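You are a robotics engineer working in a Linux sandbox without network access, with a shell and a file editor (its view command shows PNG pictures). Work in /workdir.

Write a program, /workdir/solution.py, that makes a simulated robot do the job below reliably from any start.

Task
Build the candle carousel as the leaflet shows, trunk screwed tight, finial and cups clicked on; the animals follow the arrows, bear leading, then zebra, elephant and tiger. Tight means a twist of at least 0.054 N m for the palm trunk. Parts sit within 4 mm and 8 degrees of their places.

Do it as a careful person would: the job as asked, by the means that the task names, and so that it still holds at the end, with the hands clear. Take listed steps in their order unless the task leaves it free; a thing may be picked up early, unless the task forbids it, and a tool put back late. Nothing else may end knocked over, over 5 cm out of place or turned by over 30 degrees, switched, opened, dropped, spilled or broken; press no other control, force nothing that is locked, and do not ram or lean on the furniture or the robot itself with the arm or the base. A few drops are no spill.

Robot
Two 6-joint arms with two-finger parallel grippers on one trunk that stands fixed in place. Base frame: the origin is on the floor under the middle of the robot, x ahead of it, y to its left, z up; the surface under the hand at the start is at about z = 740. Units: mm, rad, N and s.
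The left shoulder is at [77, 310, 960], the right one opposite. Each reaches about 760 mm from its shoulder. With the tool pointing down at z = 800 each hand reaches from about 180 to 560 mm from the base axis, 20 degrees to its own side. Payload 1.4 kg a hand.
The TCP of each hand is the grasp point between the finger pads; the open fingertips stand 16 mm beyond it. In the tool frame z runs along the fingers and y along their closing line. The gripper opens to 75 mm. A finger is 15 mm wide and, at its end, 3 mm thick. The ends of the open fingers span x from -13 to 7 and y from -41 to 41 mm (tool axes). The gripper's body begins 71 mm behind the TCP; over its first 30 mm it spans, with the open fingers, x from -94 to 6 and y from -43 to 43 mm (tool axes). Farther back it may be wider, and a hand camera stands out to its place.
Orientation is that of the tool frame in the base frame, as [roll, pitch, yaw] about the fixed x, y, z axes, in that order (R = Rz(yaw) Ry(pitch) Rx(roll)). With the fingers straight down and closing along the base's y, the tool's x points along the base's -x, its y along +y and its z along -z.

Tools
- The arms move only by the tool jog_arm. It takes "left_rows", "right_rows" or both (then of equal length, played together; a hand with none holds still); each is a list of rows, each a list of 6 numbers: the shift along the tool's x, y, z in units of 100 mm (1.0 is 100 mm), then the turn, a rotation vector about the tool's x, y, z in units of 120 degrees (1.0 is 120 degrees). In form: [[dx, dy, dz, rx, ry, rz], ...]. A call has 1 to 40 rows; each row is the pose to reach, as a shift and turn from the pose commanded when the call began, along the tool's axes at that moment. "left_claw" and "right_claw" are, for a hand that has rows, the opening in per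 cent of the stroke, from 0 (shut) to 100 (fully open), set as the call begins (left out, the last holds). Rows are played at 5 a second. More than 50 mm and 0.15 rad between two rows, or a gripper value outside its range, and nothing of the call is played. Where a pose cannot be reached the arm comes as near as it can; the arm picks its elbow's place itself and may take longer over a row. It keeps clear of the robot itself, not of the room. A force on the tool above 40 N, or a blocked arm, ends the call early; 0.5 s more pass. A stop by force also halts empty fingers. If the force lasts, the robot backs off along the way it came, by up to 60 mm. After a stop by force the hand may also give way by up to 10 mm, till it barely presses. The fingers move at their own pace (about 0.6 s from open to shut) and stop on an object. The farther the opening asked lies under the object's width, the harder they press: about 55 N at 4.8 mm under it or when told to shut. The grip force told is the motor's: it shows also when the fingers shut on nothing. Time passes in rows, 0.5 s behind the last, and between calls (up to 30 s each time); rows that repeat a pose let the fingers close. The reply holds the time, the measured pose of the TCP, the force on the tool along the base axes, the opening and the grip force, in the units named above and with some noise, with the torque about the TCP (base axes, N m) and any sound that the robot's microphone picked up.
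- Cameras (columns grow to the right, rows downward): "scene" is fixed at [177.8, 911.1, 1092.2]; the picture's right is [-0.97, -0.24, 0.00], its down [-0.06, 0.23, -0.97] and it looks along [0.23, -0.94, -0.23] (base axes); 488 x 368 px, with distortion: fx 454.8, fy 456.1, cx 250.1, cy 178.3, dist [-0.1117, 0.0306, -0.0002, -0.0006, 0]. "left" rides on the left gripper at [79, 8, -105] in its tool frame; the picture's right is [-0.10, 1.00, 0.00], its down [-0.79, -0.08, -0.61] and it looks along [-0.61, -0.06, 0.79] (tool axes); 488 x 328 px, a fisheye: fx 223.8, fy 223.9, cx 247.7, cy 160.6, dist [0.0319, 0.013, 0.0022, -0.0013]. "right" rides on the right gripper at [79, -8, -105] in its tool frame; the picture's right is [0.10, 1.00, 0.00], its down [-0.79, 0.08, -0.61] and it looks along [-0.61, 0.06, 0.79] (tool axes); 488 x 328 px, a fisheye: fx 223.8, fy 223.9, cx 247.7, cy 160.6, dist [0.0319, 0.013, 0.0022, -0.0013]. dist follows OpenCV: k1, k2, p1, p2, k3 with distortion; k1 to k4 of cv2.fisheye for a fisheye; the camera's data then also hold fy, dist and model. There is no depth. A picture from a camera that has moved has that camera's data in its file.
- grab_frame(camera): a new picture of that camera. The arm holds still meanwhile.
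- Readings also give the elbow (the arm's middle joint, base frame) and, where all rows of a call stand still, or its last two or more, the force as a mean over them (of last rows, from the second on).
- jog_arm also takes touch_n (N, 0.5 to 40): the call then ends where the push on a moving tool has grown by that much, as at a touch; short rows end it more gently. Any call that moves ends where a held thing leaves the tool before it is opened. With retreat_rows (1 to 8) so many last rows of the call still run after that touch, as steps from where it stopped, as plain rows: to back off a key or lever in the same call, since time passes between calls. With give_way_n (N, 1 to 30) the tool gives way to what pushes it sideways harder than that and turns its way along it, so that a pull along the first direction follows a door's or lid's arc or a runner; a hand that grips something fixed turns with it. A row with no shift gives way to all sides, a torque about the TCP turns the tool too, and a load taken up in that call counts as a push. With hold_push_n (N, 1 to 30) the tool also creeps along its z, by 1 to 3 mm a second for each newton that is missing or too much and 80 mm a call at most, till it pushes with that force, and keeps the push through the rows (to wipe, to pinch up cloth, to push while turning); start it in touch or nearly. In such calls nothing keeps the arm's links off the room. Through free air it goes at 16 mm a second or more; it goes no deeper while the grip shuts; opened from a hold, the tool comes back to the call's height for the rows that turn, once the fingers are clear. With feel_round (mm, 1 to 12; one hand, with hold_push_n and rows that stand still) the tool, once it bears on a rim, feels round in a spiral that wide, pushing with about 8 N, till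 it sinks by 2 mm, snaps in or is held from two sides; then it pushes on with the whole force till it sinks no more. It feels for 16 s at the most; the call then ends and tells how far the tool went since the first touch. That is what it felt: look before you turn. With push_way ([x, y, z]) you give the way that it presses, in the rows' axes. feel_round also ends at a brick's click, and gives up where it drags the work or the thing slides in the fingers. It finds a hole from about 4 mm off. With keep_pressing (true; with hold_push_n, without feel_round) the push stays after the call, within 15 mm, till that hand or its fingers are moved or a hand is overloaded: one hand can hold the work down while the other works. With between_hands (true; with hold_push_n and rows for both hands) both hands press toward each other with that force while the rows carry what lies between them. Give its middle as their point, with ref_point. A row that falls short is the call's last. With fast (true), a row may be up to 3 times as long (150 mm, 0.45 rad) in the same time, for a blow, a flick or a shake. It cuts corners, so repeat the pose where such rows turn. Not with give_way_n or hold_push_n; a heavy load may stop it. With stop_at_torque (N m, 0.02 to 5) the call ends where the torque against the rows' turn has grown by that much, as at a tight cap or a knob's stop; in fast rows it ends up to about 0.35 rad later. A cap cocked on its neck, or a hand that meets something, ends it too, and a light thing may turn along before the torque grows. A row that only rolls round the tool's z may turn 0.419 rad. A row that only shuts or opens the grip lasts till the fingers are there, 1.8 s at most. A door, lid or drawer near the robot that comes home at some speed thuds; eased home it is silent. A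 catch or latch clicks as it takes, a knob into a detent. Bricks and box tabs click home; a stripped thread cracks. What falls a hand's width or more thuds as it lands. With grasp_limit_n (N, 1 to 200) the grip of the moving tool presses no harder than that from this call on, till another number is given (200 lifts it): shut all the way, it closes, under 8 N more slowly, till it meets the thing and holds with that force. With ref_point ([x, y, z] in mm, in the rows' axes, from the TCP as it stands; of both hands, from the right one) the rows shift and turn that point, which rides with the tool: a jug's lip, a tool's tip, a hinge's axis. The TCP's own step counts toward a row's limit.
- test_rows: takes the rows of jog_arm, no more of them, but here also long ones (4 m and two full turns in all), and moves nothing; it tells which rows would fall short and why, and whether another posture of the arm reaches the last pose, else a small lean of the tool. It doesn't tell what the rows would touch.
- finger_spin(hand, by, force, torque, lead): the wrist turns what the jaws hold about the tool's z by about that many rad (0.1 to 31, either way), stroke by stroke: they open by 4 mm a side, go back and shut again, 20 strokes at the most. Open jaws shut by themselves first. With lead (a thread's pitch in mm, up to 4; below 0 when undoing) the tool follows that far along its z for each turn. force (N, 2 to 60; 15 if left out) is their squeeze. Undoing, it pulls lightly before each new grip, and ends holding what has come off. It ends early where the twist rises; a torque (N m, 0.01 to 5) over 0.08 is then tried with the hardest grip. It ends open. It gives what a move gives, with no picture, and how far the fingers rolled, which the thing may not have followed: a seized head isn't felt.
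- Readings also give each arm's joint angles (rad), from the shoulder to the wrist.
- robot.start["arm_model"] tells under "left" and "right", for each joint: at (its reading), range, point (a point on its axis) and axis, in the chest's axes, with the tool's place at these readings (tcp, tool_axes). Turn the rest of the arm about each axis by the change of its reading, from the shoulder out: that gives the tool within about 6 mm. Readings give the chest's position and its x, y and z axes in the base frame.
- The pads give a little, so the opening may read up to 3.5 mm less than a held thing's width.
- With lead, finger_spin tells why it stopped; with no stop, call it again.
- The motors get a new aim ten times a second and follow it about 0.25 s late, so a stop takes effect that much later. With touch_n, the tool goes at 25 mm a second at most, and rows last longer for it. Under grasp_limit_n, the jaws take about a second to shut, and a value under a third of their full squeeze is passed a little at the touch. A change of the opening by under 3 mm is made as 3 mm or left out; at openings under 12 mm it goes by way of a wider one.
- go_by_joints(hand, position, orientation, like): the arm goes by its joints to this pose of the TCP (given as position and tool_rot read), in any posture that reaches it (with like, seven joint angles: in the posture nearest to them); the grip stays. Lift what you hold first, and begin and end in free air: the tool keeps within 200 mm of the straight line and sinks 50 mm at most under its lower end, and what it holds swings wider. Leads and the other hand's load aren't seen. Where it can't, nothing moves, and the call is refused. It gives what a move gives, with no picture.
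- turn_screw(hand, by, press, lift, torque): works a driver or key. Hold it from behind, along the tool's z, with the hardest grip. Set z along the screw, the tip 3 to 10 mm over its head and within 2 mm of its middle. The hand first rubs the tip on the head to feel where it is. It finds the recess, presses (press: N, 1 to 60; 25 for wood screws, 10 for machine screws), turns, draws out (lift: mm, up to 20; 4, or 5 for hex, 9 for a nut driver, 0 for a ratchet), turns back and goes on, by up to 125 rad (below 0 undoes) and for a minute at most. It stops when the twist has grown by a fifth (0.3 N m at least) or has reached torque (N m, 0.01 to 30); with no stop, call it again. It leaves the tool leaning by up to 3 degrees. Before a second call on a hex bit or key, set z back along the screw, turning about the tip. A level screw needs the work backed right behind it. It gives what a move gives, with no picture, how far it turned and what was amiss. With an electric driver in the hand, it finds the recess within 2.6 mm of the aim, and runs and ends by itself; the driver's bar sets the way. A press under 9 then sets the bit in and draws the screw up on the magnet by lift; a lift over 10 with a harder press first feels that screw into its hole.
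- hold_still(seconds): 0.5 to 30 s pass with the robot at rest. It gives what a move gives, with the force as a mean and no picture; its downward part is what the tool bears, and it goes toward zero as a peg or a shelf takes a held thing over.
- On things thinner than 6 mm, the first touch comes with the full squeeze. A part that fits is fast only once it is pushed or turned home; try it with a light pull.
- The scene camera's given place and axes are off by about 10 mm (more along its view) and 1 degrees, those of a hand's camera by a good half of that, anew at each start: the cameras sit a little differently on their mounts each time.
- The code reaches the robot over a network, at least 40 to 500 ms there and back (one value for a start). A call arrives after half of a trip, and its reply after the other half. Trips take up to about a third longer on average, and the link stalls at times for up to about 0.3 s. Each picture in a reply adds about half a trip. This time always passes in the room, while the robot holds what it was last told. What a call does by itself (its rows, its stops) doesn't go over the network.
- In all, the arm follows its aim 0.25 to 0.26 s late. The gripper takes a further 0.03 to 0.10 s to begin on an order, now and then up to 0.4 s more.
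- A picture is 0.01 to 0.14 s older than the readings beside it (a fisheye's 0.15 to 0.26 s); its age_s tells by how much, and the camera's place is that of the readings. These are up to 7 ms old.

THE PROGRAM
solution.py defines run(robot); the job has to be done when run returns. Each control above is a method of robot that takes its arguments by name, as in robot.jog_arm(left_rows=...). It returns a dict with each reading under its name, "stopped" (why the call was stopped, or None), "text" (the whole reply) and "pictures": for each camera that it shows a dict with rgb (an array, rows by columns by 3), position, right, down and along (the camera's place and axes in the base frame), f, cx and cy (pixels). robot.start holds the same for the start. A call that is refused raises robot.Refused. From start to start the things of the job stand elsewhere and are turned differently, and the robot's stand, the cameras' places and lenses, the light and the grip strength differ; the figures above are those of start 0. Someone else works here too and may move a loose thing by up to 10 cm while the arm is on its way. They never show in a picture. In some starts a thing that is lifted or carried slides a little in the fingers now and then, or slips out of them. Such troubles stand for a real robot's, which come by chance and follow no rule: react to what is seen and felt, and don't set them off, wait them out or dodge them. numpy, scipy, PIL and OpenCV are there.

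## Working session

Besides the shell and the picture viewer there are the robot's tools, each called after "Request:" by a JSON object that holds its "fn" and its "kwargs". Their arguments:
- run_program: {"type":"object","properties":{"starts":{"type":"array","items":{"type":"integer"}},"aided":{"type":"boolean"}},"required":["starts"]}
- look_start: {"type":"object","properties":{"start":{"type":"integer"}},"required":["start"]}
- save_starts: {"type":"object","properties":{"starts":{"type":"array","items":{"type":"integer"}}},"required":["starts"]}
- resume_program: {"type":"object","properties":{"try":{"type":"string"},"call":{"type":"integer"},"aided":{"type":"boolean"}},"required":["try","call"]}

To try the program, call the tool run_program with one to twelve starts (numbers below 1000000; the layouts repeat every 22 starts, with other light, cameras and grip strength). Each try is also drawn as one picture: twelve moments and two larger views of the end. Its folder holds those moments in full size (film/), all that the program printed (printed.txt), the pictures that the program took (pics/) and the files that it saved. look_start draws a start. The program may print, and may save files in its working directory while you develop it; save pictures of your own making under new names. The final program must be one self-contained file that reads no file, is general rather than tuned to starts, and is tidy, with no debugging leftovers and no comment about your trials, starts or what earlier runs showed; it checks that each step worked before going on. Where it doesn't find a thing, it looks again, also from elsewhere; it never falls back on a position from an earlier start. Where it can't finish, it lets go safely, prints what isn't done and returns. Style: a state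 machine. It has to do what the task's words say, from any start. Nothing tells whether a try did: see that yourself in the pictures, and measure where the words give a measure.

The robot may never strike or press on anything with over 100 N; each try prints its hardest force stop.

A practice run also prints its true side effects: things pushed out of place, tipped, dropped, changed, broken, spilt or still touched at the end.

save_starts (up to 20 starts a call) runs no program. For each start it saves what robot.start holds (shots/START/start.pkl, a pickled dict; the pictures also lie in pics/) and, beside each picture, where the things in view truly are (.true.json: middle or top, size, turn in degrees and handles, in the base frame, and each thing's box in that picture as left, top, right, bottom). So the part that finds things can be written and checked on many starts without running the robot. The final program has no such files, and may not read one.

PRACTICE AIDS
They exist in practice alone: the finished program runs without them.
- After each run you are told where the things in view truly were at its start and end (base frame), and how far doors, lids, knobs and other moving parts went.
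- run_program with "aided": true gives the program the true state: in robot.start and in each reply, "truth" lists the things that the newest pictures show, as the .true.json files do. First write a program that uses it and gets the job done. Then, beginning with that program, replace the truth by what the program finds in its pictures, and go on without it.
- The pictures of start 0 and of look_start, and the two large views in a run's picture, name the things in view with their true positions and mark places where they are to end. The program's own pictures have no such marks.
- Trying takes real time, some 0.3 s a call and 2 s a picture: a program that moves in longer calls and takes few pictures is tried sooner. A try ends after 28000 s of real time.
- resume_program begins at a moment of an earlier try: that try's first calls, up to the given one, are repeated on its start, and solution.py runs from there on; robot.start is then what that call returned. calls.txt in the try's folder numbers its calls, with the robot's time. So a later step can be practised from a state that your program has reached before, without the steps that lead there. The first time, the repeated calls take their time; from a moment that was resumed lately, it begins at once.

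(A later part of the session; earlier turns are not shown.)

```bash
cd /workdir && cat src/h_plan.py src/j_stock.py src/x_debug.py
```

```text
# ------------------------------------------------- planning grips and moves

SPINS = rot_z(np.radians(np.arange(0, 360, 10)))
PAD_POINTS = np.array([(0, 0, 3), (0, 0, 7), (1.5, 0, 11)])   # where the pads may meet a part, in the tool's axes
PICK_SLACK, DROP_SLACK = 14.0, 8.0   # how much wider than a part the fingers stand, mm
LIFTS = (0, 25)                      # the heights over a loose part at which the hand needs room, mm
EXTRA_MOVE = 6.0                     # the cost of setting a part down on the way
AWKWARD = 8.0                        # a part that costs more to pick is first brought nearer
TRAIL = 153.0                        # the towed base swivels about a point this far behind the cup, mm

# The leaflet's steps, and how many parts each takes.
STEPS = {"collar": 1, "turntable": 1, **dict.fromkeys(ANIMALS, 1), "trunk": 1, "crown": 1, "fan": 1, "finial": 1,
         "cup": 4, "candle": 4}

# Where a part is gripped: heights over its underside, and its width there.
GRIPS = {"collar": ((9, 12), 20), "turntable": ((25,), 20), "trunk": ((60, 50, 38), 17.5), "crown": ((16.5, 19), 16),
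         "fan": ((21, 24), 22), "finial": ((15.5,), 20.5), "cup": ((23, 26), 17.5), "candle": ((43, 31), 13),
         **{name: ((24,), 13) for name in ANIMALS}}

# A fallen animal is stood up by its ends: the height, the middle and the length at which they are gripped.
END_GRIPS = {"bear": (24, 3.0, 38.5), "zebra": (6, 0.0, 30.0), "elephant": (20, 2.5, 39.5), "tiger": (26, 1.7, 41.0)}

# The thing that takes a part, how high over its underside, how far the part goes down from its first touch,
# and how much of that it may slide by itself.
FITS = {"collar": ("base", BASE_TOP, 42, 30), "turntable": ("base", 34, 26, 12),
        **{name: ("turntable", POCKET_FLOOR, 7, 0) for name in ANIMALS},
        "trunk": ("turntable", 34, 9, 4), "crown": ("trunk", 70, 60, 45), "fan": ("trunk", 92, 38, 24),
        "finial": ("fan", 29, 9, 1), "cup": ("base", BASE_TOP, 9, 2), "candle": ("cup", 14, 16, 5)}


class Seat:
    """The place of a part on the thing that takes it."""

    def __init__(self, name, host, offset=(0, 0, 0), yaw=0.0):
        self.name, self.host, self.yaw, self.cost = name, host, yaw, 0.0
        _, height, self.depth, self.slide = FITS[name]
        self.position = height * UP + offset
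        self.lifts = self.slide, self.depth + 14

    def thing(self, host=None):
        host = host or self.host
        return Thing(self.name, host.point(self.position), rot_z(host.yaw() + self.yaw))


def pocket(name, turntable, angle):
    """An animal's seat; it faces anticlockwise, as the arrows do."""
    return Seat(name, turntable, POCKET_RADIUS * heading(angle), angle + np.pi / 2)


def free_seats(room, name):
    """The seats that the next part of some name may take."""
    hosts = [thing for thing in room.carousel() if thing.name == FITS[name][0]]
    if name == "turntable":
        return [Seat(name, base, yaw=bearing(base.position - SHOULDER["right"]) + np.pi / 4 - base.yaw()) for base in hosts]
    if name in ANIMALS:
        placed = [thing for thing in room.carousel() if thing.name in ANIMALS]
        angles = [bearing(other.seat.position) + (ANIMALS.index(other.name) - ANIMALS.index(name)) * np.pi / 2 for other in placed]
        return [pocket(name, hosts[0], angle) for angle in angles[:1] or QUARTERS]
    offsets = STUD_RADIUS * heading(QUARTERS + np.pi / 4) if name == "cup" else np.zeros((1, 3))
    seats = [Seat(name, host, offset) for host in hosts for offset in offsets]
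    return [seat for seat in seats
            if all(norm(seat.thing().position - other.position) > 20 for other in room.named(name) if other.seat)]


class Holds:
    """Ways to hold a part: its places and axes in the tool's axes, its width, and how poor each way is."""

    def __init__(self, name, positions, axes, widths, costs, spins=SPINS, spare=1.0):
        self.name, self.positions, self.axes, self.widths, self.costs = name, positions, axes, widths, costs
        self.spins, self.spare = spins[:1] if name in ANIMALS else spins, spare

    @classmethod
    @cache
    def of(cls, name, fallen=False):
        """The usual holds, square to the part."""
        heights, width = GRIPS[name]
        grips = [(height * UP, spin, width, 0.8 * k) for k, height in enumerate(heights)
                 for spin in ((0, np.pi) if name in ANIMALS else (0,))]
        if fallen:
            height, middle, length = END_GRIPS[name]
            grips += [(np.array([middle, 0, height]), spin, length, 0.0) for spin in (-np.pi / 2, np.pi / 2)]
        rows = [(pad - point @ tool_axes(spin, pitch), tool_axes(spin, pitch).T, width,
                 cost + (pad[2] / 8) ** 2 + 0.8 * (pitch - 0.2) ** 2)
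                for point, spin, width, cost in grips for pitch in np.radians(np.arange(-175, 181, 5)) for pad in PAD_POINTS]
        holds = cls(name, *map(np.array, zip(*rows)))
        balls = np.array([hand_balls("right", width + 5) for width in holds.widths])
        gaps = SHAPES[name].distance(((balls[..., :3] - holds.positions[:, None]) @ holds.axes - UP).reshape(-1, 3))
        return holds.only((gaps.reshape(len(rows), -1) > balls[..., 3] * 1.2).all(1))

    @classmethod
    def at(cls, part):
        """The usual holds for a part as it rests."""
        return cls.of(part.name, part.name in ANIMALS and part.axes[2, 2] < 0.7)

    @classmethod
    def stretched(cls, room, part, skip=()):
        """The best holds by the fingers' very ends, askew or from end to end if need be, for a part that is hard to reach."""
        (height, *_), width = GRIPS[part.name]
        yaw, lean, roll = np.radians(np.mgrid[-90:91:6, 7:68:3, -48:49:8].reshape(3, -1))
        tools = tool_axes(yaw, lean) @ rot_z(roll)
        closing, middle = np.abs(tools[:, :, 1] @ part.axes), part.shape.box.mean(0)
        if part.name in ANIMALS:
            grips = [([x, 0, height + 3], np.arccos(closing[:, 1]) / 0.35, abs(x) / 9) for x in (-9, 0, 9)]
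            grips += [([middle[0], 0, height + 2], np.arccos(closing[:, 0]) / 0.2, 0.0)]
        elif abs(part.axes[2, 2]) < 0.7 and part.shape.height < 35:
            grips = [(middle, np.abs(tools[:, 2, 1]) / 0.4, 0.0)]
        else:
            grips = [([0, 0, height + 3], np.arcsin(closing[:, 2]) / 0.6, 0.0)]
        skin, rows = np.vstack([solid.skin(2.5) for solid in part.shape.solids]), []
        for point, askew, cost in grips:
            for pad in np.vstack([PAD_POINTS[1:], PAD_POINTS[-1] + [[0, -4, 0], [0, 4, 0]]]):
                reached = np.any([arm.solve(part.point(point) - tools @ pad, tools)[1] for arm in room.arms], 0)
                for row in np.flatnonzero(reached & (askew < 1)):
                    axes = tools[row].T @ part.axes
                    x, y, z = (pad * [1, 0, 1] + (skin - point) @ axes.T).T
                    between = y[(z < 16) & (x < FINGER_FRONT) & (x > np.interp(-z, -FINGER[:, 0], FINGER[:, 1]))]
                    rows.append((pad - axes @ point - [0, (between.min() + between.max()) / 2, 0], axes,
                                 max(width, 3 * np.ceil(np.ptp(between) / 3)),
                                 cost + (pad[2] / 8) ** 2 + abs(pad[1]) + 8 * askew[row] ** 2 + 0.3 * max(np.ptp(between) - width, 0)))
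        if not rows:
            raise Trouble(f"the {part.name} is out of reach")
        holds = cls(part.name, *map(np.array, zip(*rows)), SPINS[:1])
        costs = np.full(len(rows), np.inf)
        for chunk in np.array_split(np.argsort(holds.costs), len(rows) // 1000 + 1):
            if np.isfinite(costs).sum() < 100:
                costs[chunk] = holds.only(chunk).rate(room, part, PICK_SLACK, LIFTS, skip).min(0)
        return holds.only(np.argsort(costs)[:30], SPINS)

    def only(self, rows, spins=None):
        return Holds(self.name, self.positions[rows], self.axes[rows], self.widths[rows], self.costs[rows],
                     self.spins if spins is None else spins)

    @classmethod
    def single(cls, held, spins=SPINS, leans=(0.0,)):
        """One settled hold; the part may get to its place with some leans about the fingers' closing line."""
        ones = np.ones(len(leans))
        return cls(held.name, np.outer(ones, held.position), rot_y(np.array(leans)) @ held.axes, held.width * ones,
                   80 * np.abs(leans), spins, spare=0.0)

    def thing(self, row):
        held = Thing(self.name, self.positions[row], self.axes[row])
        held.width = self.widths[row]
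        return held

    def options(self, room, arm, thing, slack, lifts, skip=(), push=0.0):
        """For each hold and each turn about the part's axis: the cost, place and axes of the hand."""
        tools = (thing.axes @ self.spins)[None] @ self.axes.mT[:, None]
        places = thing.position - np.matvec(tools, self.positions[:, None])
        costs = np.where((tools[..., 2, 2] < 0.1) & (tools[..., 2, 0] < 0.75) & (np.abs(tools[..., 2, 1]) < 0.6),
                         10 * tools[..., 2, 1] ** 2 + self.costs[:, None] / 2, np.inf)
        for width in np.unique(self.widths):
            for lift in lifts:
                left = np.isfinite(costs) & (self.widths == width)[:, None]
                costs[left] += room.rate(arm, places[left] + lift * UP, tools[left], width + slack, skip,
                                         push * (lift == lifts[0]), self.spare) / len(lifts)
        return costs, places, tools

    def rate(self, room, thing, slack, lifts, skip=(), push=0.0):
        """For each arm and hold the cost of having the part at a place, and at heights over it."""
        return np.array([self.options(room, arm, thing, slack, lifts, skip, push)[0].min(1) for arm in room.arms])


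def rests_for(room, part, attitudes=None):
    """Poses in which a part can be set down on the table; unless attitudes are given, upright or on the way there."""
    upright = part.axes[2, 2]
    attitudes = attitudes or [np.eye(3)] + ([] if upright > 0.9 else [part.axes] if upright > -0.7 else [rot_y(np.pi / 2)])
    return [resting(part.name, spot, rot_z(yaw) @ axes) for spot in room.free_spots(part) for axes in attitudes
            for yaw in (np.arange(7) * 2 * np.pi / 7 if part.name in ANIMALS or axes[2, 2] < 0.9 else [0.0])]


def shunning(holds, shunned):
    """Extra costs for the holds that resemble those that have failed."""
    costs = np.zeros((len(SIDES), len(holds.axes)))
    for side, held in shunned:
        costs[SIDES.index(side)] += 3 * np.exp(-(norm(turn_between(holds.axes, held.axes[None])) / 0.25) ** 2)
    return costs


def plan_transfer(room, part, seats, shunned):
    """The first move of the best way to bring a part to one of some seats, over rests on the table if need be.

    Gives the part, the arm, the hold and where the part is to go.
    """
    holds = Holds.at(part)
    start = holds.rate(room, part, PICK_SLACK, LIFTS) + shunning(holds, shunned)
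    if start.min() > AWKWARD and (part not in room.fetched or np.isinf(start.min())):
        return plan_fetch(room, part, shunned)
    stops, by_ends = list(seats), np.where(holds.widths > GRIPS[part.name][1], np.inf, 0)
    costs = [holds.rate(room, seat.thing(), DROP_SLACK, seat.lifts, [part]) + seat.cost + by_ends for seat in seats]
    onward = np.min(costs, 0)
    if (start + onward).min() > start.min() + onward.min() + EXTRA_MOVE:
        rests = rests_for(room, part)
        at_rest = np.array([holds.rate(room, rest, PICK_SLACK, LIFTS, [part]) for rest in rests])
        for _ in range(2):
            to_go = (at_rest + onward).min((1, 2)) + EXTRA_MOVE
            onward = np.minimum(onward, (at_rest + to_go[:, None, None]).min(0))
        stops += rests
        costs += list(at_rest + to_go[:, None, None])
    total = start + np.array(costs)
    stop, side, row = np.unravel_index(total.argmin(), total.shape)
    trace("plan", part.name, part.position, total.min(), "start", start[side, row], SIDES[side], yp(holds.axes[row].T), holds.positions[row], "->", stops[stop].thing().position if stop < len(seats) else ("rest", stops[stop].position))
    if not np.isfinite(total.min()):
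        raise Trouble(f"no hand can bring the {part.name} to its place")
    return part, room.arms[side], holds.thing(row), stops[stop]


def plan_fetch(room, part, shunned, waiting=()):
    """The move that brings a part, as it rests, to a handy spot; or the same for a loose part that is in its way."""
    holds = Holds.stretched(room, part)
    start = holds.rate(room, part, PICK_SLACK, LIFTS) + shunning(holds, shunned)
    if not np.isfinite(start.min()):
        return plan_fetch(room, in_the_way(room, part, waiting), shunned, (*waiting, part))
    rests = rests_for(room, part, [part.axes if abs(part.axes[2, 2]) < 0.9 else np.diag(np.sign([1, *part.axes[[2, 2], 2]]))])
    total = np.array([start + holds.rate(room, rest, DROP_SLACK, np.add(LIFTS, 1), [part]) for rest in rests])
    for stop in np.argsort(total.min((1, 2)))[:8]:
        total[stop] += Holds.at(part).rate(room, rests[stop], PICK_SLACK, LIFTS, [part]).min() - 100
    stop, side, row = np.unravel_index(total.argmin(), total.shape)
    trace("fetch", part.name, part.position, total.min() + 100, "start", start[side, row], SIDES[side], "width", holds.widths[row], "hold", holds.costs[row], "->", rests[stop].position)
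    if not np.isfinite(total.min()):
        raise Trouble(f"no hand can bring the {part.name} nearer")
    return part, room.arms[side], holds.thing(row), rests[stop]


def in_the_way(room, part, waiting):
    """A loose part that keeps the hands from another; tall ones are moved only if nothing else helps."""
    loose = [thing for thing in room.things if thing.name in STEPS and not thing.seat and thing not in (part, *waiting)]
    for movable in ([thing for thing in loose if thing.shape.height < 50], loose):
        holds = Holds.stretched(room, part, movable)
        if np.isfinite(holds.rate(room, part, PICK_SLACK, LIFTS, movable).min()):
            near = [thing for thing in movable if norm(thing.position - part.position) < 260]
            return max(near, key=lambda thing: holds.only([0]).rate(room, part, PICK_SLACK, LIFTS, set(movable) - {thing}).min())
    raise Trouble(f"no hand can get at the {part.name}")


def stranded(room):
    """A loose part that the carousel will make hard to get at by the time that its turn comes, or None."""
    base, later = room.named("base")[0], Room(room.arms)
    later.clutter, built = room.clutter, []
    for name, height, names in (("turntable", 34, (*ANIMALS, "trunk")), ("trunk", 68, ("crown",)), ("crown", 138, ("fan",)),
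                                ("fan", 160, ("finial",)), ("finial", 189, ("cup", "candle"))):
        built.append(Thing(name, base.position + height * UP, shape=MANNED_TURNTABLE if name == "turntable" else None))
        later.things = built + [thing for thing in room.things if thing.name not in [other.name for other in built]]
        for part in room.things:
            if part.name in names and not part.seat and part not in room.fetched:
                if Holds.at(part).rate(later, part, PICK_SLACK, LIFTS).min() > AWKWARD - 3:
                    before, after = (Holds.stretched(r, part).rate(r, part, PICK_SLACK, LIFTS).min() for r in (room, later))
                    if before + 1 < after:
                        return part
    return None


def price_pockets(room, seats):
    """Charges each of the bear's seats with the trouble that the animals behind it will then give."""
    for k, name in enumerate(ANIMALS[1:], 1):
        for animal in room.named(name):
            holds = Holds.of(name)
            start = holds.rate(room, animal, PICK_SLACK, LIFTS)
            for seat in seats:
                behind = pocket(name, seat.host, bearing(seat.position) - k * np.pi / 2)
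                seat.cost += min((start + holds.rate(room, behind.thing(), DROP_SLACK, behind.lifts)).min(), EXTRA_MOVE + 4)


def plan_grip(room, part, push, shunned):
    """The arm and the hold that suit best for pushing down on a seated part."""
    holds = Holds.of(part.name)
    costs = holds.rate(room, part, DROP_SLACK, (0, 14), push=push) + shunning(holds, shunned)
    side, row = np.unravel_index(costs.argmin(), costs.shape)
    trace("grip plan", part.name, costs.min(), SIDES[side], yp(holds.axes[row].T), holds.positions[row])
    if not np.isfinite(costs.min()):
        raise Trouble(f"no hand can push on the {part.name}")
    return room.arms[side], holds.thing(row)


def plan_strokes(room, trunk, push):
    """The arm, the hold, the hand's first axes and the angle of the longest clockwise stroke about the trunk."""
    holds = Holds.of("trunk")
    costs, _, tools = map(np.array, zip(*(holds.options(room, arm, trunk, PICK_SLACK, (0,), push=push) for arm in room.arms)))
    costs[:, np.abs(holds.axes[:, 2, 2]) < 0.75] = np.inf
    for steps in (11, 8, 5):
        along = sum(np.roll(costs, k, 2) for k in range(steps + 1))
        best = side, row, _ = np.unravel_index(along.argmin(), along.shape)
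        if np.isfinite(along[best]):
            trace("strokes", SIDES[side], yp(tools[best]), holds.positions[row], steps, along[best] / (steps + 1))
            return room.arms[side], holds.thing(row), tools[best], steps * 2 * np.pi / len(SPINS)
    raise Trouble("no hand has room to turn the trunk")


def plan_tow(room, base):
    """The clicked cup and the free shift by which the base is best drawn into handy range."""
    cups = [cup for cup in room.named("cup") if cup.fast]
    ways, lengths = heading(np.radians(np.arange(160, 270, 10))), np.arange(0, 150, 10.0)
    places = base.position + ways[:, None] * lengths[:, None]
    leeway = room.leeway(places[:, :, None] + 98 * heading(np.arange(36) * np.pi / 18), room.carousel()).min(2)
    free = np.logical_and.accumulate(leeway > np.minimum(leeway[:, :1] - 3, 25), 1)
    askew = np.array([np.arccos(ways @ unit((cup.position - base.position) * [1, 1, 0])) for cup in cups])
    costs = np.where(free, np.maximum(range_of(places) - HANDY_RANGE, 0), np.inf) + lengths * (0.2 + askew[..., None] ** 2)
    cup, way, length = np.unravel_index(costs.argmin(), costs.shape)
    return cups[cup], ways[way] * lengths[length]


def towed(base, cup, shift):
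    """Where the base gets to when a cup on it is drawn along a straight line."""
    lead = bearing(cup.position - base.position)
    askew = wrap(lead - bearing(shift))
    swing = rot_z(2 * np.arctan(np.tan(askew / 2) * np.exp(-norm(shift) / TRAIL)) - askew)
    return base.moved(cup.position + shift + swing @ (base.position - cup.position), swing @ base.axes)

# ------------------------------------------------- keeping track of things

GOOD_MATCH, CLEAR_MATCH = 0.42, 0.56
BIG_THINGS = (["base", "rack"], ["turntable"], ["fan", "crown"])
SMALL_THINGS = (["trunk"] + ["candle"] * 4, [*ANIMALS, "collar", "finial"] + ["cup"] * 4)
HOST_DOUBT = {"base": doubt(2, 0.03, 0.6), "turntable": doubt(1.5, 0.08, 0.6), "trunk": doubt(1.5, 0, 0.6, 0.006)}
PROUD = {"trunk": 4.0, "finial": 1.0, "cup": 2.0}   # the parts that get fastened, and how high they stand until then


class Lost(Trouble):
    """A thing is not where it was thought to be."""

    def __init__(self, thing):
        super().__init__(f"the {thing.name} is not where it was")
        self.thing = thing


def blade_mask(shot, fan):
    """The pixels of a picture that the blades of the seated fan cover, however it has turned."""
    pine = (paint_numbers(shot) == PAINT_NUMBER["pine"]).astype(np.uint8) & silhouette(shot, [fan])
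    return cv2.dilate(cv2.morphologyEx(pine, cv2.MORPH_OPEN, disc(1)), disc(3)) > 0


@cache
def base_with_cups(places):
    return Shape(*SHAPES["base"].solids, *(Solid(SHAPES["cup"].solids[0].outline, at=place) for place in places))


def as_built(room, thing):
    """A thing's shape and all that could hide it; clicked cups count as part of the base, as they show how it is turned."""
    cups = [cup for cup in room.things if cup.name == "cup" and cup.fast and thing.name == "base"]
    shape = base_with_cups(tuple(tuple(cup.seat.position) for cup in cups)) if cups else thing.shape
    return shape, [other for other in room.others(thing) if other not in cups]


def sight(room, thing, shots):
    """Where some pictures show a thing that should be near its known place, or None.

    A loose part has to match clearly, unless a search has already found nothing better.
    """
    shape, others = as_built(room, thing)
    if thing in room.carousel():
        due = Thing(thing.name, thing.position + UP * (not thing.fast) * PROUD.get(thing.name, 0), thing.axes, shape)
        prior = HOST_DOUBT.get(thing.name, doubt(1.5, 0, 0.7))
        guesses = [(due, prior), (due, 9 * prior)]
    else:
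        spin = 0.0 if is_round(thing.name, thing.axes) else 0.05
        guesses = [(thing, doubt(2.5, spin, 0.6, 0.03 * (thing.axes[2, 2] < 0.999))), (thing, doubt(4, 3 * spin, 2, 0.15))]
        if thing.name in ANIMALS:
            guesses += [(thing.moved(thing.point([shift, 0, 0]), thing.axes @ rot_z(np.pi)), guesses[0][1]) for shift in (0, 5)]
        if thing.name in FOLDS:
            guesses += [(thing.moved(axes=thing.axes @ rot_z(way * 2 / FOLDS[thing.name])), doubt(2.5, 0.1, 0.6)) for way in (-1, 1)]
    seen = best_fit(guesses, shots, others)
    trace("sight", thing.name, seen.position, "moved", seen.position - thing.position, np.degrees(turn_between(thing.axes, seen.axes)), seen.match, seen.evidence)
    return seen if seen.match > (GOOD_MATCH if thing.sought or thing in room.carousel() else CLEAR_MATCH) else None


def relocate(room, thing, shots):
    """Takes note of where some pictures show a thing, and gives that pose."""
    seen = sight(room, thing, shots)
    if seen is None:
        raise Lost(thing)
    room.correct(thing, seen)
    return seen


def align(room, shot, thing, seen):
    """Shifts a picture's camera so that the picture shows a thing where other pictures do."""
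    before, shot.doubt = shot.doubt, np.zeros((3, 3))
    shown = fit(seen, [shot], doubt(3.0), as_built(room, thing)[1])
    trace("aligned", shot.side, seen.position - shown.position, shown.match, shown.evidence)
    if shown.match > GOOD_MATCH:
        shot.place = shot.place + seen.position - shown.position
    shot.doubt = 0.3 * shown.covariance[:3, :3] if shown.match > GOOD_MATCH else before


def sight_on_seat(room, part, seat, shots):
    """The pose in which some pictures show a part on or over a seat, or None, and whether it sits well there."""
    due = seat.thing(relocate(room, seat.host, shots))
    proud = (not part.fast) * PROUD.get(part.name, 0)
    spin = 0.0 if is_round(part.name, due.axes) else 0.1
    guesses = [(due.moved(due.position + proud * UP), doubt(0.7, spin / 2, 1.0, 0.008))]
    guesses += [(due.moved(due.position + height * UP), doubt(2.5, spin, 4, 0.1)) for height in np.arange(3, seat.depth + 4, 9)]
    seen = best_fit(guesses, shots, room.others(part))
    offset, twist = seen.position - due.position, turn_between(due.axes, seen.axes) * [1, 1, part.name in ANIMALS]
    trace("on seat", part.name, offset, np.degrees(twist), seen.match, "evidence", seen.evidence)
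    if seen.match < GOOD_MATCH or (part.name == "candle" and overlap(seen, shots) < 0.1):
        return None, False
    return seen, norm(offset[:2]) < 3 and offset[2] < 3.4 + proud and norm(twist) < 0.11


def follow_turntable(room, shots):
    """Takes note of how far the turntable has turned, going by its animals' paints, and gives that angle."""
    turntable, angles = room.named("turntable")[0], np.radians(np.arange(-180, 180, 2))
    scores = np.zeros(len(angles))
    for animal in room.carousel():
        if animal.name in ANIMALS[1:]:
            body = animal.point([[x, 0, z] for x in (-12, -6, 0, 6, 11) for z in (23, 28)]) - turntable.position
            scores += votes(shots, turntable.position + body @ rot_z(angles).mT)[PAINTS_OF[animal.name][0]].mean(1)
    angle = angles[ndimage.gaussian_filter1d(scores, 4, mode="wrap").argmax()] if scores.max() > 0.2 else 0.0
    room.correct(turntable, turntable.moved(axes=rot_z(angle) @ turntable.axes))
    trace("turntable turned", np.degrees(angle), scores.max())
    return angle


def take_stock(room, chart, groups, rise=0.5):
    """Adds the missing things that a chart shows, and follows those that it shows to have moved."""
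    def is_gone(thing):
        shots = nearest_shots(chart.shots, thing.middle(), 4)
        return chart.covers(thing.middle()) and len(shots) > 1 and sight(room, thing, shots) is None

    for group in groups:
        gone = [thing for thing in room.things if thing.name in group and thing not in room.carousel() and is_gone(thing)]
        known = [thing for thing in room.things if thing not in gone]
        wanted = list((Counter(group) - Counter(thing.name for thing in known)).elements())
        for seen in chart.find(wanted, known, rise) if wanted else ():
            trace("found", seen.name, seen.position, seen.axes[:, 2], seen.match, seen.score)
            seen.sought = room.clutter is not None
            room.things.append(seen)
            if len(room.named(seen.name)) > group.count(seen.name):
                room.things.remove(next(thing for thing in room.named(seen.name) if thing in gone))


# ---- debugging harness
import pickle,time,os,json,traceback,sys
np.set_printoptions(precision=1,suppress=True,linewidth=220)
class X: calls=0; truth={}; all=None; log=None; shots=[]; B=None; t=0; state=''
def trace(*w):
    if w[0] in('peck','gripped','lowered to') and X.all:
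        a=X.B.hand.arm; nm=X.B.part.name; T=[t for t in X.all if t['name'].split()[-1]==nm]
        if T: t=min(T,key=lambda t:norm(np.array(t['centre'])-a.tcp)); w=(*w[:-1],'|T',t['centre'],t['tilt'],(a.load() if a.held else X.B.part).middle(),w[-1])
    if X.log: print('  %d'%X.calls,*[('%.2f'%x if isinstance(x,float) else x) for x in w],file=X.log,flush=True)
_print=print
def print(*w,**k):
    _print(*w,**k)
    if not k and X.log: _print('!! %d'%X.calls,*w,file=X.log,flush=True)
def yp(R): return '%d/%d'%(np.degrees(bearing(np.cross(R[:,1],UP))),np.degrees(np.arctan2(-R[2,0],-R[2,2])))
class Spy:
    def __init__(s,robot): s.r=robot; s.start=robot.start; s.Refused=robot.Refused
    def __getattr__(s,name):
        def f(**kw):
            r=getattr(s.r,name)(**kw); X.calls+=1; X.t=r.get('t',X.t)
            if r.get('truth'): X.all=r['truth']
            if r.get('stopped') or r.get('heard') or 'out of reach' in r.get('text',''): trace('CALL',name,r.get('stopped'),r.get('heard'),[l for l in r['text'].split('\n') if 'reach' in l])
            return r
        return f
_look=Arm.look
def look(a):
    sh=_look(a); sh.call=X.calls; sh.truth=X.all; sh.state=X.state; sh.held=next((b.load() for b in X.B.room.arms if b.held),None); w=[(b.tcp,b.tool,b.width) for b in X.B.room.arms if b.held]; sh.pic=len(X.shots)
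    X.shots.append(dict(side=sh.side,joints=sh.joints,width=sh.width,tag=X.state,call=X.calls,truth=X.all,slack=sh.slack,worker=w,held=flat(sh.held) if sh.held else None,things=[(t.name,t.position,t.axes) for t in X.B.room.things])); np.save('s%03d.npy'%X.calls,sh.rgb); return sh
Arm.look=look
def flat(t,things=()):
    d={k:v for k,v in vars(t).items() if k not in('shape','seat','gripped')}
    if t.seat: d['seat']={**vars(t.seat),'host':things.index(t.seat.host)}
    return d
def unflat(ds):
    T=[Thing(d['name'],d['position']) for d in ds]
    for t,d in zip(T,ds):
        vars(t).update(d)
        if d.get('seat'):
            t.seat=Seat.__new__(Seat); vars(t.seat).update(d['seat']); t.seat.host=T[d['seat']['host']]
            t.shape=SEATED_SHAPES.get(t.name,t.shape)
    return T
def dump(B):
    room=B.room
    pickle.dump(dict(calls=X.calls,things=[flat(t,room.things) for t in room.things],clutter=(room.clutter.heights,room.clutter.front),side=B.hand.arm.side,last_seen=B.last_seen,
        arms=[{k:(vars(v) if k=='calibration' else v) for k,v in vars(a).items() if k not in('link','held')} for a in room.arms]),open('m%d.pkl'%X.calls,'wb'))
def restore(room,d):
    room.things=unflat(d['things']); C=room.clutter=Clutter.__new__(Clutter); C.heights,C.front=d['clutter']
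    zs=np.arange(C.CORNER[2],C.END[2],C.CELL); C.field=np.float32(ndimage.distance_transform_edt(zs-TABLE>C.heights[...,None])-0.5)*C.CELL
    for a,v in zip(room.arms,d['arms']): v=dict(v); vars(a.calibration).update(v.pop('calibration')); vars(a).update(v)
def run(robot):
    X.log=open('log.txt','w'); B=X.B=Builder(Spy(robot)); opt=json.load(open('/workdir/opt.json')); t0=time.process_time()
    def spy(name):
        f=getattr(B,name)
        def g():
            X.state=name
            if name=='choose':
                dump(B)
                if opt.get('until') and sum(bool(p.seat) and (p.fast or p.name not in PROUD) for p in B.room.things)>=opt['until']: return None
            else: _print('%d t%.0f cpu%.0f'%(X.calls,X.t,time.process_time()-t0),name.upper(),B.part.name if B.part else '',file=X.log,flush=True)
            return f()
        g.__name__=name; setattr(B,name,g)
    for n in 'survey choose plan pick set_down insert verify look_again click screw tow search find_carousel recover inspect finish'.split(): spy(n)
    if robot.start['t']>5:
        d=pickle.load(open('/workdir/runs/%s.pkl'%opt['resume'],'rb')); restore(B.room,d); X.calls=d['calls']; B.hand=B.hands[d['side']]; B.last_seen=d['last_seen']; B.survey=B.choose
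    try: B.run()
    except Exception: _print(traceback.format_exc(),file=X.log); raise
    finally:
        pickle.dump((X.shots,{a.side:vars(a.calibration) for a in B.room.arms}),open('shots2.pkl','wb')); trace('END t%.0f cpu%.0f'%(X.t,time.process_time()-t0))
```

```bash
cd /workdir && cat src/d_parts.py src/e_fit.py
```

```text
# ------------------------------------------------------------------ shapes

SIGHT_STEPS = np.cumsum(np.r_[1.0, np.geomspace(0.9, 11, 24)])   # where a line of sight is tried for what hides a point


class Solid:
    """An anticlockwise outline in x and z, spun round z or drawn out to both sides along y."""

    CELL, BORDER = 0.25, 24.0

    def __init__(self, outline, half_width=None, at=(0, 0, 0), plain=False):
        self.outline, self.half_width, self.at = np.array(outline, float), half_width, np.array(at, float)
        whole = self.outline
        if half_width is None and whole[:, 0].min() == 0:
            whole = np.where(whole[:, :1] == 0, whole - [3, 0], whole)
        self.low, self.high = whole.min(0) - self.BORDER, whole.max(0) + self.BORDER
        inside = np.zeros(np.ceil((self.high - self.low) / self.CELL).astype(int)[::-1] + 1, np.uint8)
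        cv2.fillPoly(inside, [np.round((whole - self.low) / self.CELL * 16).astype(np.int32)], 1, shift=4)
        outer, inner = (cv2.distanceTransform(m, cv2.DIST_L2, cv2.DIST_MASK_PRECISE) for m in (1 - inside, inside))
        self.field = (outer - inner + inside) * self.CELL
        self.edges = np.zeros((0, 4, 3)) if plain else self.spun_edges() if half_width is None else self.drawn_edges()
        self.edges[:, 0] += self.at
        reach = np.abs(self.outline[:, 0]).max()
        across = reach if half_width is None else half_width
        self.box = self.at + [[-reach, -across, self.outline[:, 1].min()], [reach, across, self.outline[:, 1].max()]]

    def skin(self, spacing):
        """Points spread over its surface."""
        points = []
        for start, run, _, _ in self.sides():
            for point in np.linspace(start, start + run, int(np.ceil(norm(run) / spacing)), endpoint=False):
                if self.half_width is None:
                    count = 4 * int(np.ceil(point[0] * np.pi / 2 / spacing)) or 1
                    points += list(rot_z(np.arange(count) * 2 * np.pi / count) @ point)
                else:
                    points += [point + [0, y, 0] for y in (-self.half_width, self.half_width)]
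        return self.at + points

    def sides(self):
        """For each side of the outline: its start and run, its normal and that of the side before."""
        start = np.insert(self.outline, 1, 0, axis=1)
        run = np.roll(start, -1, 0) - start
        normal = unit(np.cross(run, [0, 1, 0])) * -1
        return zip(start, run, normal, np.roll(normal, 1, 0))

    def spun_edges(self):
        """Bits of edge as rows of: middle, run, and the normals of the two faces that meet there."""
        count = int(np.clip(self.outline[:, 0].max() * 5, 24, 160))
        step = 2 * np.pi / count
        bits = []
        for start, run, normal, before in self.sides():
            if start[0] > 0:
                bits.append([start, [0, start[0] * step, 0], normal, before])
            if run[2] != 0 and start[0] + run[0] / 2 > 0:
                bits += [[p, r, rot_z(step / 2) @ normal, rot_z(-step / 2) @ normal] for p, r in cut(start, run)]
        return np.vstack([np.array(bits) @ rot_z(step * k).T for k in range(count)])

    def drawn_edges(self):
        out = np.array([0.0, 1.0, 0.0])
        bits = []
        for start, run, normal, before in self.sides():
            bits += [[p, r, normal, before] for p, r in cut(start - self.half_width * out, 2 * self.half_width * out)]
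            for way in (out, -out):
                bits += [[p, r, normal, way] for p, r in cut(start + self.half_width * way, run)]
        return np.array(bits)

    def distance(self, points):
        p = points - self.at
        flat = np.stack([np.hypot(p[:, 0], p[:, 1]) if self.half_width is None else p[:, 0], p[:, 2]], 1)
        near = np.clip(flat, self.low, self.high)
        column, row = ((near - self.low) / self.CELL + 0.5).astype(int).T
        distance = self.field[row, column] + norm(flat - near)
        if self.half_width is None:
            return distance
        beside = np.abs(p[:, 1]) - self.half_width
        return np.where(np.minimum(distance, beside) > 0, np.hypot(distance, beside), np.maximum(distance, beside))


def cut(start, run):
    """A straight line in bits, each as its middle and its run."""
    count = int(np.clip(np.ceil(norm(run) / 1.3), 1, 50))
    return [(start + run * (k + 0.5) / count, run / count) for k in range(count)]


def drawing(corners, z):
    """The edges of a closed figure on a level face."""
    start = np.insert(np.array(corners, float), 2, z, axis=1)
    return np.array([[p, r, UP, UP] for a, b in zip(start, np.roll(start, -1, 0)) for p, r in cut(a, b - a)])


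def rod(radius, top, bottom=0.0, **rest):
    return Solid([(0, bottom), (radius, bottom), (radius, top), (0, top)], **rest)


def tube(radius, bore, top):
    return Solid([(bore, 0), (radius, 0), (radius, top), (bore, top)])


def pin(radius, top, bottom, bevel, **rest):
    return Solid([(0, bottom), (radius, bottom), (radius, top - bevel), (radius - bevel, top), (0, top)], **rest)


def block(length, width, height, **rest):
    return Solid([(-length / 2, 0), (length / 2, 0), (length / 2, height), (-length / 2, height)], width / 2, **rest)


def vanes(count, half_rim, tilt):
    """The rims of thin vanes round the z axis, from half of one rim as radius, half width and height."""
    radius, across, height = np.vstack([half_rim, np.multiply(half_rim, [1, -1, 1])[::-1]]).T
    rim = np.stack([radius, across * np.cos(tilt), height + across * np.sin(tilt)], 1)
    return rim @ rot_z(np.arange(count) * 2 * np.pi / count).mT


class Shape:
    """Solids, drawn figures and thin sheets that make up a part; its origin is the middle of its underside.

    Its bulk is room that it takes up without filling it.
    """

    def __init__(self, *solids, figures=(), sheets=np.zeros((0, 3, 3)), bulk=()):
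        self.solids, self.opaque, self.sheets = solids + bulk, solids, sheets
        rims = [[[p, r, UP, -UP] for a, b in zip(rim, rim[1:]) for p, r in cut(a, b - a)] for rim in sheets]
        self.edges = np.vstack([s.edges for s in solids] + list(figures) + rims)
        bend = (self.edges[:, 2] * self.edges[:, 3]).sum(1)
        self.sharp = (bend < 0.8) | (np.arange(len(bend)) >= sum(len(s.edges) for s in solids))
        self.box = np.array([np.min([s.box[0] for s in self.solids], 0), np.max([s.box[1] for s in self.solids], 0)])
        self.height = self.box[1, 2]
        self.skins = [s.skin(6 + norm(np.ptp(self.box, axis=0)) / 25) for s in self.solids]
        self.skin = np.vstack(self.skins)

    def distance(self, points):
        return np.min([s.distance(points) for s in self.solids], 0)

    def hides(self, points, ways):
        """Which points it hides from a camera that lies these ways from them."""
        sight = points[:, None] + ways[:, None] * SIGHT_STEPS[:, None]
        near = ((sight > self.box[0]) & (sight < self.box[1])).all(-1)
        near[near] = np.min([s.distance(sight[near]) for s in self.opaque], 0) < -0.2
        return near.any(1) | screened(self.sheets, points, ways)


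def screened(sheets, points, ways):
    """Which of some rays meet a thin sheet."""
    middles = np.repeat(sheets.mean(1), sheets.shape[1], 0)
    a, b = (corners.reshape(-1, 3) - middles for corners in (sheets, np.roll(sheets, 1, 1)))
    to_plane = np.linalg.inv(np.stack([a, b, np.cross(a, b)], -1) + 1e-6 * np.eye(3))
    starts, runs = (points - middles[:, None]) @ to_plane.mT, ways @ to_plane.mT
    lengths = -starts[..., 2] / (runs[..., 2] + 1e-12)
    u, v, _ = np.moveaxis(starts + lengths[..., None] * runs, -1, 0)
    return ((lengths > 2) & (u >= 0) & (v >= 0) & (u + v <= 1)).any(0)


def animal(outline):
    return Shape(block(30, 16, 8), Solid(outline, 6.0))


QUARTERS = np.arange(4) * np.pi / 2
BASE_TOP, STUD_RADIUS, STUD_TOP = 18.0, 78.0, 27.0
DISC_TOP, POCKET_FLOOR, POCKET_RADIUS, HUB_TOP = 11.0, 4.0, 36.0, 33.5
WOOD_TOP = 68.0
RACK_TOP, RACK_FLOOR = 18.0, 8.0
POCKET = np.array([[-8.3, -15.3], [8.3, -15.3], [8.3, 15.3], [-8.3, 15.3]]) + [POCKET_RADIUS, 0]

RACK_HOLES = np.array([[x, -25.0] for x in (-102.5, -52.5, -2.5, 47.5)])
CIRCLE = np.array([heading(a)[:2] for a in np.arange(20) * np.pi / 10])
LEAF = [(8.5, 2.9, 6.8), (13, 5.6, 9), (19, 6.8, 9.9), (27, 5.2, 8), (35.6, 0.3, 2.6)]
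BLADE = [(11.5, 4.5, 9), (60.2, 14.7, 9), (64.3, 13.8, 9), (66, 11.2, 9)]

SHAPES = {
    "rack": Shape(block(249, 92, RACK_TOP), figures=[drawing(9.3 * CIRCLE + hole, RACK_TOP) for hole in RACK_HOLES]),
    "base": Shape(Solid([(0, 0), (98, 0), (98, 13), (93, BASE_TOP), (0, BASE_TOP)]), pin(3, 60, BASE_TOP, 1),
                  *(pin(3, STUD_TOP, BASE_TOP, 0.8, at=STUD_RADIUS * heading(a + np.pi / 4)) for a in QUARTERS)),
    "collar": Shape(tube(10, 3.25, 16)),
    "turntable": Shape(rod(54, DISC_TOP), pin(10, HUB_TOP, DISC_TOP, 0.6), pin(3, 43, HUB_TOP, 0.8),
                       figures=[drawing(POCKET @ rot_z(a)[:2, :2].T, DISC_TOP) for a in QUARTERS]),
    "bear": animal([(-14.3, 8), (-5.5, 8), (-5, 15), (3, 15.5), (3.5, 8), (12, 8), (11.5, 20), (22, 23), (22.2, 25),
                    (20.5, 28.5), (16.5, 30), (15, 35), (12, 35.3), (10, 32.5), (4, 35.5), (-8, 34.8), (-15.3, 30.5),
                    (-16.5, 18.5)]),
    "zebra": animal([(-14, 8), (-8.8, 8), (-8, 21.2), (5.8, 21.2), (6.6, 8), (11.2, 8), (11.5, 24.2), (14.4, 34),
                     (19.6, 30.5), (22, 33.2), (12.2, 45.5), (4.7, 33), (-11, 33), (-13.8, 31), (-16.2, 26),
                     (-17.2, 19.3), (-14.3, 21.2)]),
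    "elephant": animal([(-15, 8), (-7.2, 8), (-6.5, 17.3), (2.2, 17.2), (2.5, 8), (9.6, 8), (10, 23.2), (15.6, 24.2),
                        (17.4, 11.7), (21, 11.7), (22.2, 22.7), (20.5, 33.5), (15.2, 39.8), (8.4, 40.4), (3.5, 37.5),
                        (-8.2, 37.8), (-15, 33.5), (-17.4, 24.7)]),
    "tiger": animal([(-13.5, 8), (-7.9, 8), (-6.9, 17.2), (6.7, 17.2), (7.7, 8), (13.3, 8), (13.4, 21.5), (19, 22.5),
                     (22, 25.5), (21.3, 29.5), (18, 32), (16.5, 34.5), (11, 29.5), (-12.5, 28.7), (-16, 27.8),
                     (-18.4, 35.6), (-20.7, 34.6), (-18.4, 25.3), (-14.5, 22.8)]),
    "trunk": Shape(rod(8.5, WOOD_TOP), pin(3, 130, WOOD_TOP, 1)),
    "crown": Shape(tube(8, 3.3, 22), sheets=vanes(6, LEAF, 0.0), bulk=(rod(36, 9, plain=True),)),
    "fan": Shape(tube(11, 3.3, 28), sheets=vanes(8, BLADE, 0.36), bulk=(rod(66, 13, plain=True),)),
    "finial": Shape(Solid([(3.2, 0), (9, 0), (9, 3), (6, 4.5), (6, 7), (8, 10), (9.7, 12.7), (10.2, 15.5), (9.7, 18.3),
                           (8, 21.2), (5.5, 23.4), (2.8, 25.2), (0, 27.5), (0, 10), (3.2, 10)])),
    "cup": Shape(Solid([(3.2, 0), (8.2, 0), (8.2, 11), (14, 12.5), (14, 13.7), (8.7, 12.8), (8.7, 30), (6.9, 30), (6.9, 14), (0, 14),
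                        (0, 10), (3.2, 10)])),
    "candle": Shape(Solid([(0, 0), (5.3, 0), (6.3, 1.5), (6.3, 54), (1.8, 62), (0, 62)])),
}
MANNED_TURNTABLE = Shape(rod(54, DISC_TOP, plain=True), rod(46, 48, plain=True))
# On the trunk these two spin freely, so their vanes count as discs.
SEATED_SHAPES = {"crown": Shape(*SHAPES["crown"].solids), "fan": Shape(*SHAPES["fan"].solids, pin(3, 38, 28, 1))}


class Thing:
    """A shape at a place."""

    def __init__(self, name, position, axes=np.eye(3), shape=None):
        self.name, self.position, self.axes = name, np.array(position, float), axes
        self.shape = shape or SHAPES[name]
        self.seat, self.fast, self.sought = None, False, False

    def point(self, local):
        return self.position + np.asarray(local, float) @ self.axes.T

    def middle(self):
        return self.point(self.shape.box.mean(0))

    def yaw(self):
        return bearing(self.axes[:, 0])

    def moved(self, position=None, axes=None):
        return Thing(self.name, self.position if position is None else position,
                     self.axes if axes is None else axes, self.shape)

    def take(self, other):
        """Adopts another's pose."""
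        self.position, self.axes = other.position, other.axes

    def bounds(self):
        skin = self.axes @ self.shape.skin.T
        return self.position + skin.min(1) - 1, self.position + skin.max(1) + 1

    def hides(self, points, ways):
        return self.shape.hides((points - self.position) @ self.axes, ways @ self.axes)

    def distance(self, points, limit):
        """How far each of some points lies outside it, up to the limit."""
        limit, near = np.broadcast_to(limit, len(points)), np.arange(len(points))
        low, high = self.bounds()
        for k in (2, 1, 0):
            near = near[np.abs(points[near, k] - (low[k] + high[k]) / 2) < (high[k] - low[k]) / 2 + limit[near]]
        distance = limit.astype(float)
        if len(near):
            distance[near] = np.minimum(self.shape.distance((points[near] - self.position) @ self.axes), limit[near])
        return distance

# -------------------------------------------- fitting shapes to the pictures

TONES = np.array([[0.35, 0.45, 0.2], [1.3, -1.3, 0], [0.0, 1.0, -1.0]], np.float32)   # lightness and two hues
SAMPLE = 0.5                                                                          # pixels
SWELL = 0.4                                                                           # pixels
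SPREAD = np.random.default_rng(0).normal(size=(1200, 6))


def sample(image, pixels):
    pixels = pixels.astype(np.float32)
    flat = cv2.remap(image, pixels[..., 0].reshape(len(pixels), -1), pixels[..., 1].reshape(len(pixels), -1),
                     cv2.INTER_LINEAR, borderMode=cv2.BORDER_REPLICATE)
    return flat.reshape(pixels.shape[:-1] + image.shape[2:])


def in_view(shot, points):
    """Which points lie inside the picture and are not behind the hand."""
    pixels = np.round(shot.pixels(points)).astype(int)
    inside = ((pixels > 2) & (pixels < shot.lens.size - 3)).all(-1)
    pixels = np.clip(pixels, 0, shot.lens.size - 1)
    in_hand = (points - shot.tcp) @ shot.tool
    before_fingers = (norm(in_hand) < 70) & ((np.abs(in_hand[..., 1]) < shot.width / 2 + 1.5) | (in_hand[..., 0] > FINGER_FRONT))
    return inside & (~shot.covered[pixels[..., 1], pixels[..., 0]] | before_fingers)


def unhidden(place, points, things):
    """Which points none of the things hides from a camera's place."""
    seen, ways = np.ones(len(points), bool), unit(place - points)
    for thing in things:
        offsets = thing.middle() - points
        aside = offsets - ways * np.clip((offsets * ways).sum(1), 0, SIGHT_STEPS[-1])[:, None]
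        rows = np.flatnonzero(seen & (norm(aside) < norm(np.ptp(thing.shape.box, axis=0)) / 2))
        if len(rows):
            seen[rows] = ~thing.hides(points[rows], ways[rows])
    return seen


def visible_edges(shot, thing, others):
    """The middles and runs of the bits of a thing's edges that a picture shows, and for its outline the way outward."""
    edges = thing.shape.edges
    to_camera = (shot.place - thing.position) @ thing.axes - edges[:, 0]
    facing = np.einsum("nki,ni->nk", edges[:, 2:], to_camera) > 0
    rim = facing[:, 0] != facing[:, 1]
    edges, rim = (rows[rim | (facing[:, 0] & thing.shape.sharp)] for rows in (edges, rim))
    points = thing.point(edges[:, 0])
    keep = in_view(shot, points)
    stride = keep.sum() // 260 + 1
    edges, points, rim = edges[keep][::stride] @ thing.axes.T, points[keep][::stride], rim[keep][::stride]
    outward = unit(edges[:, 2] + edges[:, 3])
    keep = unhidden(shot.place, points + 0.3 * outward, [thing] + others)
    return points[keep], stride * edges[keep, 1], (outward * rim[:, None])[keep]


class Trace:
    """How sharply a picture changes on short lines across the edges that a thing would show there."""

    def __init__(self, shot, points, runs, outward, pivot, reach):
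        sight = points.mean(0) - shot.place
        self.wobble = linalg.block_diag(shot.doubt + (0.2 + 0.002 * norm(sight)) ** 2 * np.eye(3) + 0.012 ** 2 * np.outer(sight, sight),
                                        SWELL ** 2)
        self.scale = shot.lens.focal[0] / norm(sight)  # DBG
        pixels = shot.pixels(points)
        run = shot.pixels(points + runs / 2) - shot.pixels(points - runs / 2)
        along = unit(run)
        self.across = along[:, ::-1] * [1, -1]
        self.weights = np.minimum(norm(run), 3.0) / 3
        shifts = np.stack([((shot.pixels(points + 0.1 * e) - pixels) * self.across).sum(1) for e in np.eye(3)], 1) * 10
        self.slopes = np.c_[shifts, np.cross(points - pivot, shifts), np.sign((shifts * outward).sum(1))]
        self.offsets = np.arange(-reach, reach + SAMPLE / 2, SAMPLE)
        lines = pixels[:, None] + self.across[:, None] * self.offsets[:, None]
        colour = sum(sample(shot.rgb, lines + k * along[:, None]).astype(np.float32) for k in (-1, 0, 1)) / 3
        change = norm(ndimage.gaussian_filter1d(np.log(colour + 25) @ TONES.T, 1.3, axis=1, order=1)) / SAMPLE
        self.strength = change / (change + 0.07)
        self.strength[sample(shot.covered.view(np.uint8), lines) > shot.covered.view(np.uint8)[
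            tuple(np.round(pixels[:, ::-1]).astype(int).T)][:, None]] = 0.2
        middle = self.strength[:, 1:-1]
        rise, fall = middle - self.strength[:, :-2], middle - self.strength[:, 2:]
        clarity = ((rise > 0) & (fall >= 0)) * np.clip(middle - 0.15, 0, 0.45) / 0.45
        peaks = np.arange(len(middle))[:, None], np.argsort(-clarity, axis=1)[:, :int(reach / 3) + 2]
        self.clarity, rise, fall = clarity[peaks], rise[peaks], fall[peaks]
        self.places = self.offsets[peaks[1] + 1] + SAMPLE / 2 * np.clip((rise - fall) / np.maximum(rise + fall, 1e-6), -1, 1)

    def scores(self, steps, blur):
        """How well the edges would lie after each of some small moves."""
        table = ndimage.gaussian_filter1d(self.strength, blur / SAMPLE, axis=1)
        table -= ndimage.gaussian_filter1d(self.strength, (2 * blur + 1.5) / SAMPLE, axis=1)
        rows = np.arange(len(table))[::2]
        index = (steps @ self.slopes[rows, :6].T / SAMPLE).astype(np.float32) + np.float32(len(self.offsets) / 2)
        return table.take(index.clip(0, len(self.offsets) - 1).astype(np.int32) + rows * len(self.offsets)) @ self.weights[rows]

    def nearest(self, step, width):
        """For each line the offset of the edge nearest to where a move puts it, and how clear that edge is."""
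        merit = self.clarity * np.exp(-0.5 * ((self.places - (self.slopes @ step)[:, None]) / width) ** 2)
        best = np.arange(len(merit)), merit.argmax(1)
        return self.places[best], merit[best]

    def equations(self, step, width):
        """Normal equations for the move, from the edges nearest to where a move puts them."""
        offsets, merit = self.nearest(step, width)
        weighted = self.slopes.T * merit * self.weights / 0.6 ** 2
        return weighted @ self.slopes, weighted @ offsets


def refine(traces, step, stiffness, total):
    """Pulls a move onto the edges; gives merit, move and stiffness.

    Each picture may sit a little off, and may show the outline a little swollen or shrunk.
    """
    free, moves = [0, 1, 2, 6], np.zeros((len(traces), 7))
    moves[:, :6] = step
    for width in (1.5, 1.0, 0.8):
        normals, targets = map(np.array, zip(*(t.equations(move, width) for t, move in zip(traces, moves))))
        give = np.linalg.inv(normals[:, free][..., free] + np.linalg.inv([t.wobble for t in traces]))
        ease = normals[:, :6, free] @ give
        normal = (normals[:, :6, :6] - ease @ normals[:, free, :6]).sum(0) + stiffness
        step = np.linalg.solve(normal, (targets[:, :6] - np.matvec(ease, targets[:, free])).sum(0) - stiffness @ total)
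        moves[:] = np.r_[step, 0]
        moves[:, free] += np.matvec(give, targets[:, free] - normals[:, free, :6] @ step)
    refine.fat = np.mean([m[6] / t.scale for m, t in zip(moves, traces)])  # DBG
    return sum(t.nearest(move, 0.8)[1] @ t.weights for t, move in zip(traces, moves)), step, normal


def doubt(shift, turn_z=0.0, rise=None, tilt=0.0):
    """A covariance of a pose: shifts in mm, turns in rad."""
    return np.diag([shift, shift, shift if rise is None else rise, tilt, tilt, turn_z]) ** 2 + 1e-10 * np.eye(6)


def fit(thing, shots, prior, others=(), pivot=None):
    """The pose near a thing's own that suits the pictures best.

    The result carries its covariance and its match: the share of its edges that the pictures bear out.
    """
    pivot = thing.middle() if pivot is None else pivot
    root, stiffness = np.linalg.cholesky(prior), np.linalg.inv(prior)
    total, posed = np.zeros(6), thing.moved()
    posed.match, posed.evidence, posed.covariance = 0.0, 0.0, prior
    for search in (1.0, 0.25, 0.0):
        centre = pivot + total[:3]
        traces = []
        for shot in shots:
            points, runs, outward = visible_edges(shot, posed, list(others))
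            if len(points) >= 8:
                scale = shot.lens.focal[0] / norm(points - shot.place).min()
                swing = np.sqrt(prior.diagonal()[:3].max() + prior.diagonal()[3:].max() * norm(points - centre).max() ** 2)
                traces.append(Trace(shot, points, runs, outward, centre, np.ceil(4 + min(2.5 * search * swing * scale, 26))))
        if not traces:
            return posed
        starts = [np.zeros(6)]
        if search:
            steps = search * SPREAD[:int(search * len(SPREAD))] @ root.T
            lines = np.vstack([t.slopes[:, :6] for t in traces])
            apart = lines.T @ lines / len(lines)
            scores = sum(t.scores(steps, np.clip(search * np.sqrt(np.trace(apart @ prior)) / 5, 0.4, 1.5)) for t in traces)
            for _ in range(5 if search == 1 else 2):
                starts.append(steps[np.argmax(scores)])
                scores[((steps - starts[-1]) @ apart * (steps - starts[-1])).sum(1) < 1.5] = -np.inf
        merit, step, normal = max((refine(traces, start, stiffness, total) for start in starts),
                                  key=lambda r: r[0] * (1 - 0.01 * (total + r[1]) @ stiffness @ (total + r[1])))
        total += step
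        posed = thing.moved(pivot + total[:3] + turn(total[3:]) @ (thing.position - pivot), turn(total[3:]) @ thing.axes)
        posed.evidence = sum(t.weights.sum() for t in traces)
        posed.match, posed.covariance = merit / posed.evidence, np.linalg.inv(normal)
        posed.fat = refine.fat  # DBG
    return posed


def best_fit(guesses, shots, others=(), pivot=None):
    """Fits poses, each with its doubt; a later one has to suit clearly better to be taken."""
    best = None
    for pose, prior in guesses:
        seen = fit(pose, shots, prior, others, pivot)
        if best is None or seen.match > best.match + 0.05:
            best = seen
    return best
```

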